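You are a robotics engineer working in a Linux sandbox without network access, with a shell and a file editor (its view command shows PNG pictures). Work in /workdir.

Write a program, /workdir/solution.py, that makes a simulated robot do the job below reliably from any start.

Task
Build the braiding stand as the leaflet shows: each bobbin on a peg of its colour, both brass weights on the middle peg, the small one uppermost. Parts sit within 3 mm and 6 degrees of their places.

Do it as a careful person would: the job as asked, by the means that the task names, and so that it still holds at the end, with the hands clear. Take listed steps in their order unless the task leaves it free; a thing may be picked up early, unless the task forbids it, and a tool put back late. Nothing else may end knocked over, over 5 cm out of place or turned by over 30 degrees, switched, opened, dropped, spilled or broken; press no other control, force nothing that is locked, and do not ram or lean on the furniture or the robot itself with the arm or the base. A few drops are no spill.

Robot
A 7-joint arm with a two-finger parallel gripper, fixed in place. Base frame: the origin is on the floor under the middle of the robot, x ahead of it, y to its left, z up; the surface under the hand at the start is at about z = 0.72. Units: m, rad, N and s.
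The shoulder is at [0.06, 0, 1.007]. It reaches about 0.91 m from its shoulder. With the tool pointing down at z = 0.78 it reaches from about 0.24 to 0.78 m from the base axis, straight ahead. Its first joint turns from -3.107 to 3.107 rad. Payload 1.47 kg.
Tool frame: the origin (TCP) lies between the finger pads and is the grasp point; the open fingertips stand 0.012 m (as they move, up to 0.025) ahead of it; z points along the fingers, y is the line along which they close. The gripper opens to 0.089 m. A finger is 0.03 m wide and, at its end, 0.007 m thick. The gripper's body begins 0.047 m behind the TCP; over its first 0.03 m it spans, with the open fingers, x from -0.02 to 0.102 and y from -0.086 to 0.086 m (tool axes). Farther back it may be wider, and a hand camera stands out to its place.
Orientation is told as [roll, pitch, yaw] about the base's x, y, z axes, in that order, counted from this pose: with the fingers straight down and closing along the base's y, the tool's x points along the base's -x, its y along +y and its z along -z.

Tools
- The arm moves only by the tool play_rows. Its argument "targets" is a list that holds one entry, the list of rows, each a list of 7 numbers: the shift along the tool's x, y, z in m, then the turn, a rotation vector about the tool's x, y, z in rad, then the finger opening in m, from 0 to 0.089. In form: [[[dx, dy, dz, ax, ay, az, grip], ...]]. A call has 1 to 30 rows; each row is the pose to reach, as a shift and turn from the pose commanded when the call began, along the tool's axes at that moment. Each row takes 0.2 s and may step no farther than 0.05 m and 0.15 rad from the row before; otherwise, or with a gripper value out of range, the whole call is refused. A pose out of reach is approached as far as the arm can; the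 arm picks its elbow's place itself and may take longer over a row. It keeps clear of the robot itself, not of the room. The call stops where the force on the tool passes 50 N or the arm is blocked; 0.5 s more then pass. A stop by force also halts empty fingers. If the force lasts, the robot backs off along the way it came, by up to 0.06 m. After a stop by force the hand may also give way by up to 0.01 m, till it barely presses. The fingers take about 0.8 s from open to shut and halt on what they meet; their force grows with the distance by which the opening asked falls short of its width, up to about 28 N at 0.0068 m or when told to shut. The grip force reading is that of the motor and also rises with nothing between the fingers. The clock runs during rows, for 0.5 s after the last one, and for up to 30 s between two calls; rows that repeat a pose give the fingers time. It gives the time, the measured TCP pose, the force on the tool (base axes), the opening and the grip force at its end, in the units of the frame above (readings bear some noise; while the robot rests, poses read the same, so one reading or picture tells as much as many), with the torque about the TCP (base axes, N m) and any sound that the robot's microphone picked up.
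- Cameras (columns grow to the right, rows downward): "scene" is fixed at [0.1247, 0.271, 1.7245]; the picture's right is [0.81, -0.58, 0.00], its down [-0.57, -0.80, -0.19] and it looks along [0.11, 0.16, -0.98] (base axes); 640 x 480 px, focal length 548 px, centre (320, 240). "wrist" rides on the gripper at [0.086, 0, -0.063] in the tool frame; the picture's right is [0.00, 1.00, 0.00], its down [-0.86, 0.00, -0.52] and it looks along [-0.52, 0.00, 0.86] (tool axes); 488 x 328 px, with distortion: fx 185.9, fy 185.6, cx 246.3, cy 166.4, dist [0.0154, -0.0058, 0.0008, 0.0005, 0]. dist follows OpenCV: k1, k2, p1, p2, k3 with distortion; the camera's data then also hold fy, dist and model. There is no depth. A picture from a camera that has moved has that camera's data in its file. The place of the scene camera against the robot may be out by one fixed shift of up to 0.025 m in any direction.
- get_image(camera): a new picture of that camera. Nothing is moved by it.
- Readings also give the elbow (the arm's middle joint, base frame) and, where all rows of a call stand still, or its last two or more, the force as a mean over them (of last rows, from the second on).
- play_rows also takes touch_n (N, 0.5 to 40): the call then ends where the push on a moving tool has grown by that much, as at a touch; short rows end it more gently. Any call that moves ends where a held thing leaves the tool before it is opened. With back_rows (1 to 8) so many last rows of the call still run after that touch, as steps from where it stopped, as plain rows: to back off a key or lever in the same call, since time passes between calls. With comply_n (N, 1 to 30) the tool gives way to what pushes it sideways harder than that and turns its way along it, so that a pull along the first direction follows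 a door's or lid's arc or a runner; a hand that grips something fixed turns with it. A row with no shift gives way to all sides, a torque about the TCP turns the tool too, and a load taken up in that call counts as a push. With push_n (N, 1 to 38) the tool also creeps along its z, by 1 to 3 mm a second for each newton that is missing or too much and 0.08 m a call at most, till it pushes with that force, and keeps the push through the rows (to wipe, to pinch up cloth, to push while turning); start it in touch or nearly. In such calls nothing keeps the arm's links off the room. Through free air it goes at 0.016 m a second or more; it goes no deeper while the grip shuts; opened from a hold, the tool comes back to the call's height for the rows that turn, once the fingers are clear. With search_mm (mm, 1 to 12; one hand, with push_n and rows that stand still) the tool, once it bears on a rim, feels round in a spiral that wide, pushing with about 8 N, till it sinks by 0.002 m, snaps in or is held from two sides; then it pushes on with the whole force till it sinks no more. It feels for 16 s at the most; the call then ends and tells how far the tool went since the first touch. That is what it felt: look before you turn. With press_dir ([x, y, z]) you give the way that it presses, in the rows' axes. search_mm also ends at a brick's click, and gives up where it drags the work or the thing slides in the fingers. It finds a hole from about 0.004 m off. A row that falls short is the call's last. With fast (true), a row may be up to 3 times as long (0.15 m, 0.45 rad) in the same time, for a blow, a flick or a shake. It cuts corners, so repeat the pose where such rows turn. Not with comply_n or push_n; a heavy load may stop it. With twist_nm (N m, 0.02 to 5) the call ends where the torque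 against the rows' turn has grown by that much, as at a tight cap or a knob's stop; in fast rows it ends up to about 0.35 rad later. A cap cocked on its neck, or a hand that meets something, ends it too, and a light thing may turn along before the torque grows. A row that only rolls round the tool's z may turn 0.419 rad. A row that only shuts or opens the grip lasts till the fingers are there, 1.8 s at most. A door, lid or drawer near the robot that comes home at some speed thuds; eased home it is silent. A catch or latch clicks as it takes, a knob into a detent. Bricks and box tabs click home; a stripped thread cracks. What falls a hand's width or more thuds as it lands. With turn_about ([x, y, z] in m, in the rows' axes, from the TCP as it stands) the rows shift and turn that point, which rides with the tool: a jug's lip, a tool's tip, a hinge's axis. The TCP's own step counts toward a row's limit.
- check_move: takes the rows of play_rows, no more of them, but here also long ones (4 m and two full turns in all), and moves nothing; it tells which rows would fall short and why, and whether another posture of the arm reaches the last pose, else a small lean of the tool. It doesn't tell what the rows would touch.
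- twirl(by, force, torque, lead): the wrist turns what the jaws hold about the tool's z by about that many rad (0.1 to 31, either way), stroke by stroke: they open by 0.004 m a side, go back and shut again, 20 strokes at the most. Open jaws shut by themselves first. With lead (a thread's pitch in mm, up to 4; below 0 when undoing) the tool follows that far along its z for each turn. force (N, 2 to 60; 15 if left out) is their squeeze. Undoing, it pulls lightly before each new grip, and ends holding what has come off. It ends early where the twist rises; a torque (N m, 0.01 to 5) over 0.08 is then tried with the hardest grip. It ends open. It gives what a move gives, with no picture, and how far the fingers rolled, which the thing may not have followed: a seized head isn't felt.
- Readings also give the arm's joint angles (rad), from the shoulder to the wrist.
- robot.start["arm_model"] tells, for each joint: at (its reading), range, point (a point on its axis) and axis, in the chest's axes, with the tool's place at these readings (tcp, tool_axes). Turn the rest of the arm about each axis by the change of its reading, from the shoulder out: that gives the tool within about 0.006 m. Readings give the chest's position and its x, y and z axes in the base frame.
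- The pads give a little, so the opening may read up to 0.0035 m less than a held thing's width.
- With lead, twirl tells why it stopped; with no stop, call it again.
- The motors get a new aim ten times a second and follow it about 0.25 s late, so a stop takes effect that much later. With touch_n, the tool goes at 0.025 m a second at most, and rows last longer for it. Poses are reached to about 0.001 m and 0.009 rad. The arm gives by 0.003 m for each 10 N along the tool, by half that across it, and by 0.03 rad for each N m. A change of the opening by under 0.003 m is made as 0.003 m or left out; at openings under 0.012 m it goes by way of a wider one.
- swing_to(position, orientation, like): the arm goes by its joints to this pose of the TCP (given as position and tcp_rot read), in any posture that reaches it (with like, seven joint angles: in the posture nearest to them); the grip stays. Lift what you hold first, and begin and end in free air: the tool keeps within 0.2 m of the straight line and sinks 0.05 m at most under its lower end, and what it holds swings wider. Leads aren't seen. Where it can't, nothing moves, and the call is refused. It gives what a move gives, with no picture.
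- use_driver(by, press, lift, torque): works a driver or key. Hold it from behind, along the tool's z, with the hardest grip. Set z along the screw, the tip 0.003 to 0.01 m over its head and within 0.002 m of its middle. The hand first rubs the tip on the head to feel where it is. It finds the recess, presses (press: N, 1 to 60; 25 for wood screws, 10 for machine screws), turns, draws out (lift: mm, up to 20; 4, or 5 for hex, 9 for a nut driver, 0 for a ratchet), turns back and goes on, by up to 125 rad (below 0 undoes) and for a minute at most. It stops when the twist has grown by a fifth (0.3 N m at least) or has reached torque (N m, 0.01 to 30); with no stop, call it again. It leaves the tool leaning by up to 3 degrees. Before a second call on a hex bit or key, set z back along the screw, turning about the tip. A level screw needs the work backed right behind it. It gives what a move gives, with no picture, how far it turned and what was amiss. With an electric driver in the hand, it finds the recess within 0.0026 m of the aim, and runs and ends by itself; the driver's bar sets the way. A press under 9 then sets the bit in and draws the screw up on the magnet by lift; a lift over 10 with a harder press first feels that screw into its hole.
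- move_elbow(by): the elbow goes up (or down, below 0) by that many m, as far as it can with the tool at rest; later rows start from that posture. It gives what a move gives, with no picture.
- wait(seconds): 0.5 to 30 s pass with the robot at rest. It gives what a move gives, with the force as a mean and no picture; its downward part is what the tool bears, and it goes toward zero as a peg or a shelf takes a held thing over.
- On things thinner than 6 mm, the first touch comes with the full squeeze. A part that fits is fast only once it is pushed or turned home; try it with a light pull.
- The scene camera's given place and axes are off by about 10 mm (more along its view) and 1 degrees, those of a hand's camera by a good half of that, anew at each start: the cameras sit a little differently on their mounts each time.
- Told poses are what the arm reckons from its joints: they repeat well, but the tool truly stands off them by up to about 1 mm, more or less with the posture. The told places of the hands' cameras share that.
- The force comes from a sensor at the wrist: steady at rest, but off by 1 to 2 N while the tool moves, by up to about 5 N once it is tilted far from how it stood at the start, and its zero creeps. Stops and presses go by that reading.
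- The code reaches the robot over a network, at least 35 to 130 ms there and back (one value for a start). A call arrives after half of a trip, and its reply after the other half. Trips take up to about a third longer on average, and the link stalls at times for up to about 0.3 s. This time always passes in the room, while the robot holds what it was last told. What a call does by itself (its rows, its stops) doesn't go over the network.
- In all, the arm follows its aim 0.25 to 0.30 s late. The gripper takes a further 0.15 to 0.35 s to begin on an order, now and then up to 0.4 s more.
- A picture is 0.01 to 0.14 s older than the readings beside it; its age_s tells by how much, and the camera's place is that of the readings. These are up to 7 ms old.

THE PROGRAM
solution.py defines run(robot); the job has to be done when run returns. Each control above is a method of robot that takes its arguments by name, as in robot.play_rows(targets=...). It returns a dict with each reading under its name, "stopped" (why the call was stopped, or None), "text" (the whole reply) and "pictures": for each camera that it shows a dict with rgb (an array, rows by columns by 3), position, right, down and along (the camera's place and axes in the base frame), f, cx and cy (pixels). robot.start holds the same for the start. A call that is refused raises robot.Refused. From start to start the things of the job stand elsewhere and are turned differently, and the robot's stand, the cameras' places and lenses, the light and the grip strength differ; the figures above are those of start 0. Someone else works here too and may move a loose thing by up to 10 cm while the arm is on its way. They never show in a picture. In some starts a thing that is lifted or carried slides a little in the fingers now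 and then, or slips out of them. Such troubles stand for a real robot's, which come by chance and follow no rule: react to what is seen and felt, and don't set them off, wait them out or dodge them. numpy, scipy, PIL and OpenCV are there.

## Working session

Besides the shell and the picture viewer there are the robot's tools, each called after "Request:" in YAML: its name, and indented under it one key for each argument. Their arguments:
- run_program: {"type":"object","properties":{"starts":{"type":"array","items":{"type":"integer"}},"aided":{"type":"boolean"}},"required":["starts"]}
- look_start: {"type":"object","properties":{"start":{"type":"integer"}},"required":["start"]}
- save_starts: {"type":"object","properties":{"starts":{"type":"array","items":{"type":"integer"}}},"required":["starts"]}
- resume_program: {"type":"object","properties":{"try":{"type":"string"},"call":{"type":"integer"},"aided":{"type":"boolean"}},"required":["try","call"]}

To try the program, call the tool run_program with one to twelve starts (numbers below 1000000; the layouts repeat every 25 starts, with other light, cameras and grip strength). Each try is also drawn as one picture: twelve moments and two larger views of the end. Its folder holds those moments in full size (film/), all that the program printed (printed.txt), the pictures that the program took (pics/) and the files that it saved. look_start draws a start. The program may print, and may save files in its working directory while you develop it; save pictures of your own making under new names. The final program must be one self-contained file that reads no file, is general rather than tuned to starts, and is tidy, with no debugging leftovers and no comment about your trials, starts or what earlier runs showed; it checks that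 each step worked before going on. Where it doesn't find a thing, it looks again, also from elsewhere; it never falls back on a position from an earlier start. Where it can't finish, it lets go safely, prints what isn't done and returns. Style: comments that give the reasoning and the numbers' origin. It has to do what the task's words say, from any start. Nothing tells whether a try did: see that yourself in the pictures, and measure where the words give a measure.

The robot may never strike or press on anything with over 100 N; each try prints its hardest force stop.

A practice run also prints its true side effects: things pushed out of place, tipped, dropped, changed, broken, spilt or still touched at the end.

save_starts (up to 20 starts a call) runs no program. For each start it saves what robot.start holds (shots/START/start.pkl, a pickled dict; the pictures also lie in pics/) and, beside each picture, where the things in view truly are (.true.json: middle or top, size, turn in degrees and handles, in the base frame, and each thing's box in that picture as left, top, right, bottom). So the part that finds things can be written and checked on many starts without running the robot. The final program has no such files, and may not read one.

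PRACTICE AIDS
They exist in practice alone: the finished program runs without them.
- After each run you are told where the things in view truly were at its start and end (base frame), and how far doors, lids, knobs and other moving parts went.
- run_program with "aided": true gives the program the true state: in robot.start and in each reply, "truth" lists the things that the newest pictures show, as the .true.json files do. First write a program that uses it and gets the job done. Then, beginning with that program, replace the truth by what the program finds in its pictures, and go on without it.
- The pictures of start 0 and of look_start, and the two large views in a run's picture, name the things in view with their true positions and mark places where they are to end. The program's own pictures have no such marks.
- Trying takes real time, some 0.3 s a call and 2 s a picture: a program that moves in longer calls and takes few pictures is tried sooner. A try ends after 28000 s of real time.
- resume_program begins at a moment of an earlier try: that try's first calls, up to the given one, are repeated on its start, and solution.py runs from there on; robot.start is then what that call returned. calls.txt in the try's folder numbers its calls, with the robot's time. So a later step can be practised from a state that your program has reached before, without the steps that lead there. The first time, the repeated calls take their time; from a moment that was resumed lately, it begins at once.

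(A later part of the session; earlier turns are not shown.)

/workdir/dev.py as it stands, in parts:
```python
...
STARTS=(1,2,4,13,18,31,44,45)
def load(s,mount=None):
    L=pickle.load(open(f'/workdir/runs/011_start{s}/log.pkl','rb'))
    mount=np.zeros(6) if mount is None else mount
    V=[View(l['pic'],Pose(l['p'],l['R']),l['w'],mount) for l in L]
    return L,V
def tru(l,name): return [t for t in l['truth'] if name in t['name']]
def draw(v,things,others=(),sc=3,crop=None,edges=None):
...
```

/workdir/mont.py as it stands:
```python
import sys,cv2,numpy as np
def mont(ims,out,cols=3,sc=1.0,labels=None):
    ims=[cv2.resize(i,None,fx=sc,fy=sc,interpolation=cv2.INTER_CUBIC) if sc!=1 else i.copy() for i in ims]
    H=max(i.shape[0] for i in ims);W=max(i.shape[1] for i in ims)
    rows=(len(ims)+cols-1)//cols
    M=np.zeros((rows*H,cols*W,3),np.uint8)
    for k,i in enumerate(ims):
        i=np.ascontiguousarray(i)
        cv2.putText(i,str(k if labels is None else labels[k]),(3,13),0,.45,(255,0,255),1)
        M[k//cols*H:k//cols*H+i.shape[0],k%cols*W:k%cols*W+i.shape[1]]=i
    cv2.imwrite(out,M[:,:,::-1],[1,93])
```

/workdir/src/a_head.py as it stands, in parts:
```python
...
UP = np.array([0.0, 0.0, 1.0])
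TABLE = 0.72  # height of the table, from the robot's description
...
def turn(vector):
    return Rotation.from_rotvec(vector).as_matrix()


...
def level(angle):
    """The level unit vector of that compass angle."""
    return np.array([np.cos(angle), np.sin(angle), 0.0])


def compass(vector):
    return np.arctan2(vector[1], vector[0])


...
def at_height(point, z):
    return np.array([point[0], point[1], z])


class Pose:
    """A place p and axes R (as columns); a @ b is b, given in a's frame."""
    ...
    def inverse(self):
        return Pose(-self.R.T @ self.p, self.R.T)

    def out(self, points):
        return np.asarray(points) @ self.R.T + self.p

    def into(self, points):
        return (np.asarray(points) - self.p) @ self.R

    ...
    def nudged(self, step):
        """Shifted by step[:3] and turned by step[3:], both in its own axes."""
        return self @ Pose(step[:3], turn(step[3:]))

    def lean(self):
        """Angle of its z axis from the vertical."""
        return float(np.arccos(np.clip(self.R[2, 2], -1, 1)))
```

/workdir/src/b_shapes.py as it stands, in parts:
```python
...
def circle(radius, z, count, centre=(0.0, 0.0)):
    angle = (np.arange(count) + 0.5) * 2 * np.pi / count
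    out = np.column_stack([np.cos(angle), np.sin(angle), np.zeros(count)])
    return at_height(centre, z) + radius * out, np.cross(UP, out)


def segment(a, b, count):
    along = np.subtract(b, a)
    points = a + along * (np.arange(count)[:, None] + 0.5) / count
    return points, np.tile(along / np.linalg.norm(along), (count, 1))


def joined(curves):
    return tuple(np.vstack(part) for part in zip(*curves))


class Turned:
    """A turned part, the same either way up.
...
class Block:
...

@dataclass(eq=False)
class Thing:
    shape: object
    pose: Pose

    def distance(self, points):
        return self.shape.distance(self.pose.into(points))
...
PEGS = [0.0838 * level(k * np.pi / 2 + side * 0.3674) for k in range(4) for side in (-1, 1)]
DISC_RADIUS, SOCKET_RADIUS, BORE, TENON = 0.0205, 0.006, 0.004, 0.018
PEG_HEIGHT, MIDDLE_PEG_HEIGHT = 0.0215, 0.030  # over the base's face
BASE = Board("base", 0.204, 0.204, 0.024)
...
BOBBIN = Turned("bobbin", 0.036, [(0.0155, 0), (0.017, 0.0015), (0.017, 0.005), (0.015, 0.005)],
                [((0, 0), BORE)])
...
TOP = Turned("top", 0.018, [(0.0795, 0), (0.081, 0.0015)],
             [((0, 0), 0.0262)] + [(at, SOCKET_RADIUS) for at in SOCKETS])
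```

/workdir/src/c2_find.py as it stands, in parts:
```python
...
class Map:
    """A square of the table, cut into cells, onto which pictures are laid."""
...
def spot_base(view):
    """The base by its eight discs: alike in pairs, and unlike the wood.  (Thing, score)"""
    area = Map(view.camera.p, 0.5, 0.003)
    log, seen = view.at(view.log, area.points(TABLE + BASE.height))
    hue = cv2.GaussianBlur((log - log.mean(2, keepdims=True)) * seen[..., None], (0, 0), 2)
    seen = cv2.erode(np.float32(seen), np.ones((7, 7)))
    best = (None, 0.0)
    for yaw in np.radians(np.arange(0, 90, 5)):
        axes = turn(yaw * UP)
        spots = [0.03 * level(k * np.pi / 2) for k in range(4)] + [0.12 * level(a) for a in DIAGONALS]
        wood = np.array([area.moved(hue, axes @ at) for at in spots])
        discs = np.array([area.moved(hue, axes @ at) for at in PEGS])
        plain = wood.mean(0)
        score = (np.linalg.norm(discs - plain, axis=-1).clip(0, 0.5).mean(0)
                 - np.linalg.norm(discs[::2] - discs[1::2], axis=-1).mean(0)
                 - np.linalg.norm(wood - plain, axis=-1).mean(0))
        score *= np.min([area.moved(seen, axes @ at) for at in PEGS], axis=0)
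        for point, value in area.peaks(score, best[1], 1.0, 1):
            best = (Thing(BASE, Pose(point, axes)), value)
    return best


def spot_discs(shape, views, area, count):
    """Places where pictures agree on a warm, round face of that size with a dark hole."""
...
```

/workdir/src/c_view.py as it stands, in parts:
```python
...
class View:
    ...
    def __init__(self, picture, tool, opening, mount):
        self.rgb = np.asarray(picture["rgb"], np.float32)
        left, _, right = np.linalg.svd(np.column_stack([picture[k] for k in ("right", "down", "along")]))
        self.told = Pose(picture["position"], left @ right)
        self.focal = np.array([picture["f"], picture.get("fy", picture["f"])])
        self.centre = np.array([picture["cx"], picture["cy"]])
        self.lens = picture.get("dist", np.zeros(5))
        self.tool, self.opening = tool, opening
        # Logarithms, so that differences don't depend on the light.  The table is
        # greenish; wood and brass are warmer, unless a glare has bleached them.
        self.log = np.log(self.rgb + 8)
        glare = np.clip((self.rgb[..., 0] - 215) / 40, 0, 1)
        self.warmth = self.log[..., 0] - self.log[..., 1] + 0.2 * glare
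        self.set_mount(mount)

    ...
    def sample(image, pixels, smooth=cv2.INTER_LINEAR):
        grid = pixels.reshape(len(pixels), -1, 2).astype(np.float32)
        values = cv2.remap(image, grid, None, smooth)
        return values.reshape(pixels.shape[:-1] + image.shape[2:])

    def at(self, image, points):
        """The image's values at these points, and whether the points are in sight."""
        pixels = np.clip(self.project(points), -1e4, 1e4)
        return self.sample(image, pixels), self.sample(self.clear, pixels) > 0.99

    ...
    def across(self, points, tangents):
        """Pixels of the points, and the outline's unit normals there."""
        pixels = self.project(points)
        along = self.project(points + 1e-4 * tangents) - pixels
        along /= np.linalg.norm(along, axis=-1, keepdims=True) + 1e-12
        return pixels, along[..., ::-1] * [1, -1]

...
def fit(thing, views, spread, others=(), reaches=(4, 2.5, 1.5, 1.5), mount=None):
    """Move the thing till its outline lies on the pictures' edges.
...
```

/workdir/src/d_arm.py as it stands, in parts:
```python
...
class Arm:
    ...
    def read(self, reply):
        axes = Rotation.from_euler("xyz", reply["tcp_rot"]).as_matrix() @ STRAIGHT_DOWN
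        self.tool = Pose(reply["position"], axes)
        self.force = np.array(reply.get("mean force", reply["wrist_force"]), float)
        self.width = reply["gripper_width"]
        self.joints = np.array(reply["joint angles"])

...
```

View /workdir/v/a.jpg

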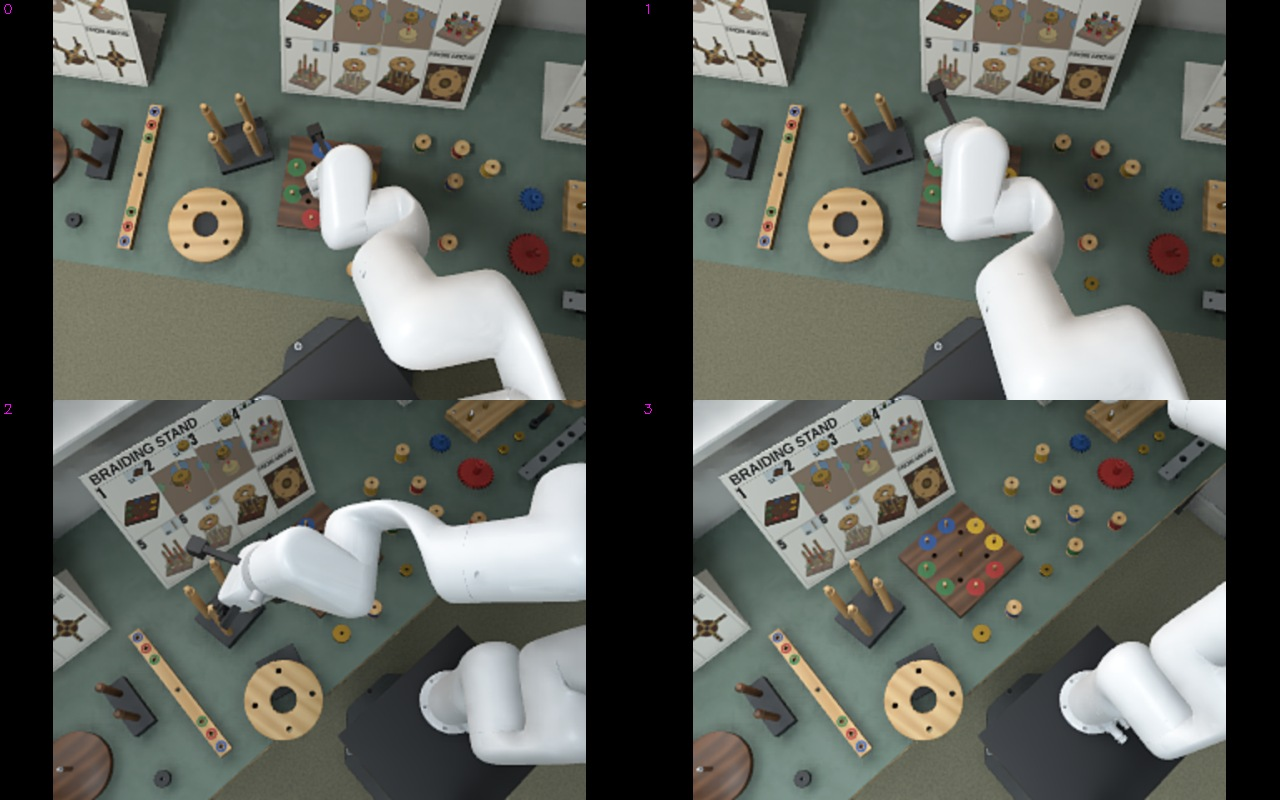

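```bash
cd /workdir
python - <<'EOF'
s=open('src/b_shapes.py').read()
s=s.replace('''@dataclass(eq=False)
class Thing:
    shape: object
    pose: Pose
''','''@dataclass(eq=False)
class Thing:
    shape: object
    pose: Pose
    colour: np.ndarray = None  # of a bobbin's thread
''')
s+='''PEG = Turned("peg", PEG_HEIGHT, [(BORE, 0)])
MIDDLE_PEG = Turned("peg", MIDDLE_PEG_HEIGHT, [(BORE, 0)])
LEAFLET = Block("leaflet", 0.15, 0.42, 0.30)  # a tent card; its face leans back
LEAFLET_LEAN = 0.42
'''
open('src/b_shapes.py','w').write(s)
s=open('src/c_view.py').read()
s=s.replace('''        self.log = np.log(self.rgb + 8)
''','''        self.log = np.log(self.rgb + 8)
        self.hue = self.log - self.log.mean(2, keepdims=True)
''')
s+='''

def search(thing, views, spread, others=(), count=1500):
    """Move the thing to that pose within `spread` whose outline has most contrast."""
    steps = np.random.default_rng(0).uniform(-1, 1, (count, 6)) * spread
    steps[0] = 0
    turns, score = turn(steps[:, 3:]), np.zeros(count)
    for view in views:
        points, tangents = view.outline(thing, others)
        if len(points):
            points = thing.pose.out(np.einsum("kij,nj->kni", turns, points) + steps[:, None, :3])
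            tangents = np.einsum("kij,nj->kni", thing.pose.R @ turns, tangents)
            pixels, normals = view.across(points, tangents)
            change = view.sample(view.log, pixels + 1.5 * normals) - view.sample(view.log, pixels - 1.5 * normals)
            score += (np.linalg.norm(change, axis=-1).clip(0, 0.6) * view.sample(view.clear, pixels)).sum(1)
    thing.pose = thing.pose.nudged(steps[score.argmax()])
'''
open('src/c_view.py','w').write(s)
s=open('src/c2_find.py').read()
s=s.replace('''    log, seen = view.at(view.log, area.points(TABLE + BASE.height))
    hue = cv2.GaussianBlur((log - log.mean(2, keepdims=True)) * seen[..., None], (0, 0), 2)
''','''    hue, seen = view.at(view.hue, area.points(TABLE + BASE.height))
    hue = cv2.GaussianBlur(hue * seen[..., None], (0, 0), 2)
''')
s+='''

def spot_leaflet(views, base, azimuth):
    """The leaflet by its foot: a line of its width, white behind, beyond the base."""
    ahead, along = np.meshgrid(np.arange(0.11, 0.45, 0.003), np.arange(-0.5, 0.5, 0.003))
    best = (None, 0.25)
    for facing in azimuth + np.radians(np.arange(-45, 46, 2)):
        axes = turn(facing * UP)
        points = Pose(base.pose.p, axes).out(np.dstack([ahead, along, 0 * ahead]))
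        total, count = 0, 0
        for view in views:
            light, seen = view.at(view.log[..., 0], points)
            both = seen & np.roll(seen, 2, 1) & np.roll(seen, -2, 1)
            total = total + both * np.clip(np.roll(light, -2, 1) - np.roll(light, 2, 1), 0, 0.7)
            count = count + both
        step = np.float32(total / np.maximum(count, 1))
        score = cv2.blur(step, (1, int(2 * LEAFLET.half[1] / 0.003)))[:, 2:-2]
        if score.max() > best[1]:
            foot = points[:, 2:-2][np.unravel_index(score.argmax(), score.shape)]
            face = Pose(foot, axes @ turn([0, LEAFLET_LEAN, 0]))
            best = (Thing(LEAFLET, face @ Pose([LEAFLET.half[0], 0, 0])), score.max())
    return best[0]


def colour_at(views, points):
    """The hue at these points, as a unit vector; None if they are out of sight."""
    hues = np.vstack([hue[seen] for hue, seen in (view.at(view.hue, points(view)) for view in views)])
    if len(hues) < 3:
        return None
    hue = np.median(hues, 0)
    return hue / np.linalg.norm(hue)


def thread_colour(bobbin, views):
    def in_sight(view):
        """Points on the side towards the eye, from which the way to it passes the flange."""
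        eye = bobbin.pose.into(view.camera.p)
        points = np.array([0.015 * level(compass(eye) + a) + z * UP
                           for a in (-0.4, 0, 0.4) for z in np.arange(0.008, 0.028, 0.003)])
        at_flange = points + (eye - points) * (0.031 - points[:, 2:]) / (eye[2] - points[:, 2:])
        free = np.hypot(*at_flange[:, :2].T) > BOBBIN.radius + 0.002
        return bobbin.pose.out(np.where(free[:, None], points, 10 * eye))
    return colour_at(views, in_sight)
'''
open('src/c2_find.py','w').write(s)
EOF
cat > t9.py <<'EOF'
from dev import *
C=pickle.load(open('cal.pkl','rb'))
ims=[]
class LF(Block):
    def outline(s,eye):
        a,b=np.array([-s.half[0],-s.half[1],0]),np.array([-s.half[0],s.half[1],0])
        return joined([segment(a,b,40),segment(a,a+UP*s.height,30),segment(b,b+UP*s.height,30),segment(a+UP*s.height,b+UP*s.height,30)])
for s in STARTS:
    m,p,R=C[s]; L,V=load(s,m); base=Thing(BASE,Pose(p,R)); t0=time.time()
    lf=spot_leaflet(V[:6],base,compass(p-[.06,0,0])); lf.shape=LF('l',.15,.42,.3); p0=lf.pose
    ims.append(draw(V[1 if s%2 else 3],[lf],sc=1))
    f=fit(lf,V[:7],[.005,.01,.005,0,.1,.02],reaches=(9,7,5,3,2))
    print(s,round(time.time()-t0,1),round(f,2),round(lf.pose.lean(),3),((p0.inverse()@lf.pose).out([-.075,0,0])*1e3).round(0))
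    t=tru(L[1],'top') or tru(L[0],'top'); t=t[0]
    q=spot_discs(TOP,V[:6],Map(p,.48,.004),1)[0][0]; th=Thing(TOP,Pose(q+UP*.012)); t0=time.time()
    search(th,V[:6],[.006,.006,.006,.18,.18,0]); search(th,V[:6],[0,0,0,0,0,np.pi/4],count=100)
    f=fit(th,V[:6],[.005,.005,.005,.1,.1,.05])
    print('   top',round(f,2),((th.pose.out(UP*.009)-t['centre'])*1e3).round(1),np.degrees(th.pose.lean()).round(1),t['tilt'],((np.degrees(compass(th.pose.R[:,0]))-t['yaw']+45)%90-45).round(1),round(time.time()-t0,1))
    discs=[colour_at(V[:6],lambda v:base.pose.out(circle(.014,BASE.height,12,g)[0])) for g in PEGS]
    o=[]
    for t in tru(L[1],'bobbin'):
        c=thread_colour(Thing(BOBBIN,Pose(at_height(t['centre'],TABLE))),V[:6])
        if c is None: o.append('none'); continue
        d=np.array(discs)[::2]@c; o.append('%s:%d %.2f/%.2f'%(t['name'][0],d.argmax(),np.sort(d)[-1],np.sort(d)[-2]))
    print('   ',*o)
mont(ims,'v/a.jpg',3,1,STARTS)
EOF
python t9.py
```

```text
1 0.6 0.86 0.507 [-79.  -1.   3.]
   top 0.82 [-0.7  0.7 -0.3] 9.1 8 -0.1 0.3
    r:2 1.00/0.75 r:2 0.99/0.80 y:3 1.00/0.73 y:3 1.00/0.75 b:0 1.00/-0.19 b:0 1.00/-0.13 g:1 0.97/0.65 g:1 1.00/0.52
2 0.6 0.98 0.531 [-82.   1.   5.]
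   top 0.81 [-1.3  0.4 -1.2] 10.4 9 -0.3 0.2
    r:2 1.00/0.69 r:2 1.00/0.68 y:3 1.00/0.66 y:3 1.00/0.68 b:0 1.00/0.06 b:0 1.00/0.10 g:1 0.93/0.53 g:1 0.96/0.46
4 0.5 0.94 0.493 [-78.  -1.   3.]
   top 0.7 [-0.6  0.7 -1.3] 7.3 6 -0.1 0.3
    r:2 1.00/0.66 r:2 1.00/0.68 y:3 1.00/0.60 y:3 1.00/0.62 b:0 1.00/0.36 b:0 1.00/0.34 g:1 1.00/0.25 g:1 1.00/0.24
13 0.5 0.93 0.515 [-79.  -1.   4.]
   top 0.82 [-0.8  1.  -1.4] 0.8 0 -0.3 0.2
    r:2 1.00/0.66 r:2 0.99/0.75 y:3 1.00/0.65 y:3 1.00/0.66 b:0 1.00/0.21 b:0 0.99/0.10 g:1 0.97/0.34 g:1 0.99/0.28
18 0.5 0.95 0.529 [-83.  -5.   2.]
   top 0.82 [-1.3  0.9 -0.7] 8.5 7 0.1 0.3
    r:2 1.00/0.73 r:2 1.00/0.73 y:3 1.00/0.73 y:3 1.00/0.72 b:0 0.99/-0.11 b:0 1.00/-0.03 g:1 0.96/0.63 g:1 0.96/0.63
31 0.5 0.9 0.502 [-78.  -1.   2.]
   top 0.79 [-0.8  0.   0.5] 9.9 9 -0.1 0.3
    r:1 1.00/0.69 r:1 1.00/0.69 y:2 1.00/0.64 y:2 1.00/0.66 b:3 1.00/0.23 b:3 1.00/0.25 g:0 0.99/0.23 g:0 0.99/0.20
44 0.5 0.94 0.521 [-80.   0.   4.]
   top 0.81 [ 0.3  0.9 -0.8] 10.7 10 0.1 0.2
    r:2 1.00/0.68 r:2 1.00/0.66 y:3 1.00/0.67 y:3 1.00/0.63 b:0 1.00/0.21 b:0 1.00/0.20 g:1 0.99/0.29 g:1 0.99/0.31
45 0.5 0.96 0.517 [-82.  -0.   3.]
   top 0.76 [-0.8  1.  -1.1] 8.8 8 0.5 0.2
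    r:2 1.00/0.69 r:2 0.99/0.74 y:3 1.00/0.64 y:3 1.00/0.66 b:0 1.00/0.30 b:0 1.00/0.28 g:1 0.97/0.34 g:1 0.89/0.53
```

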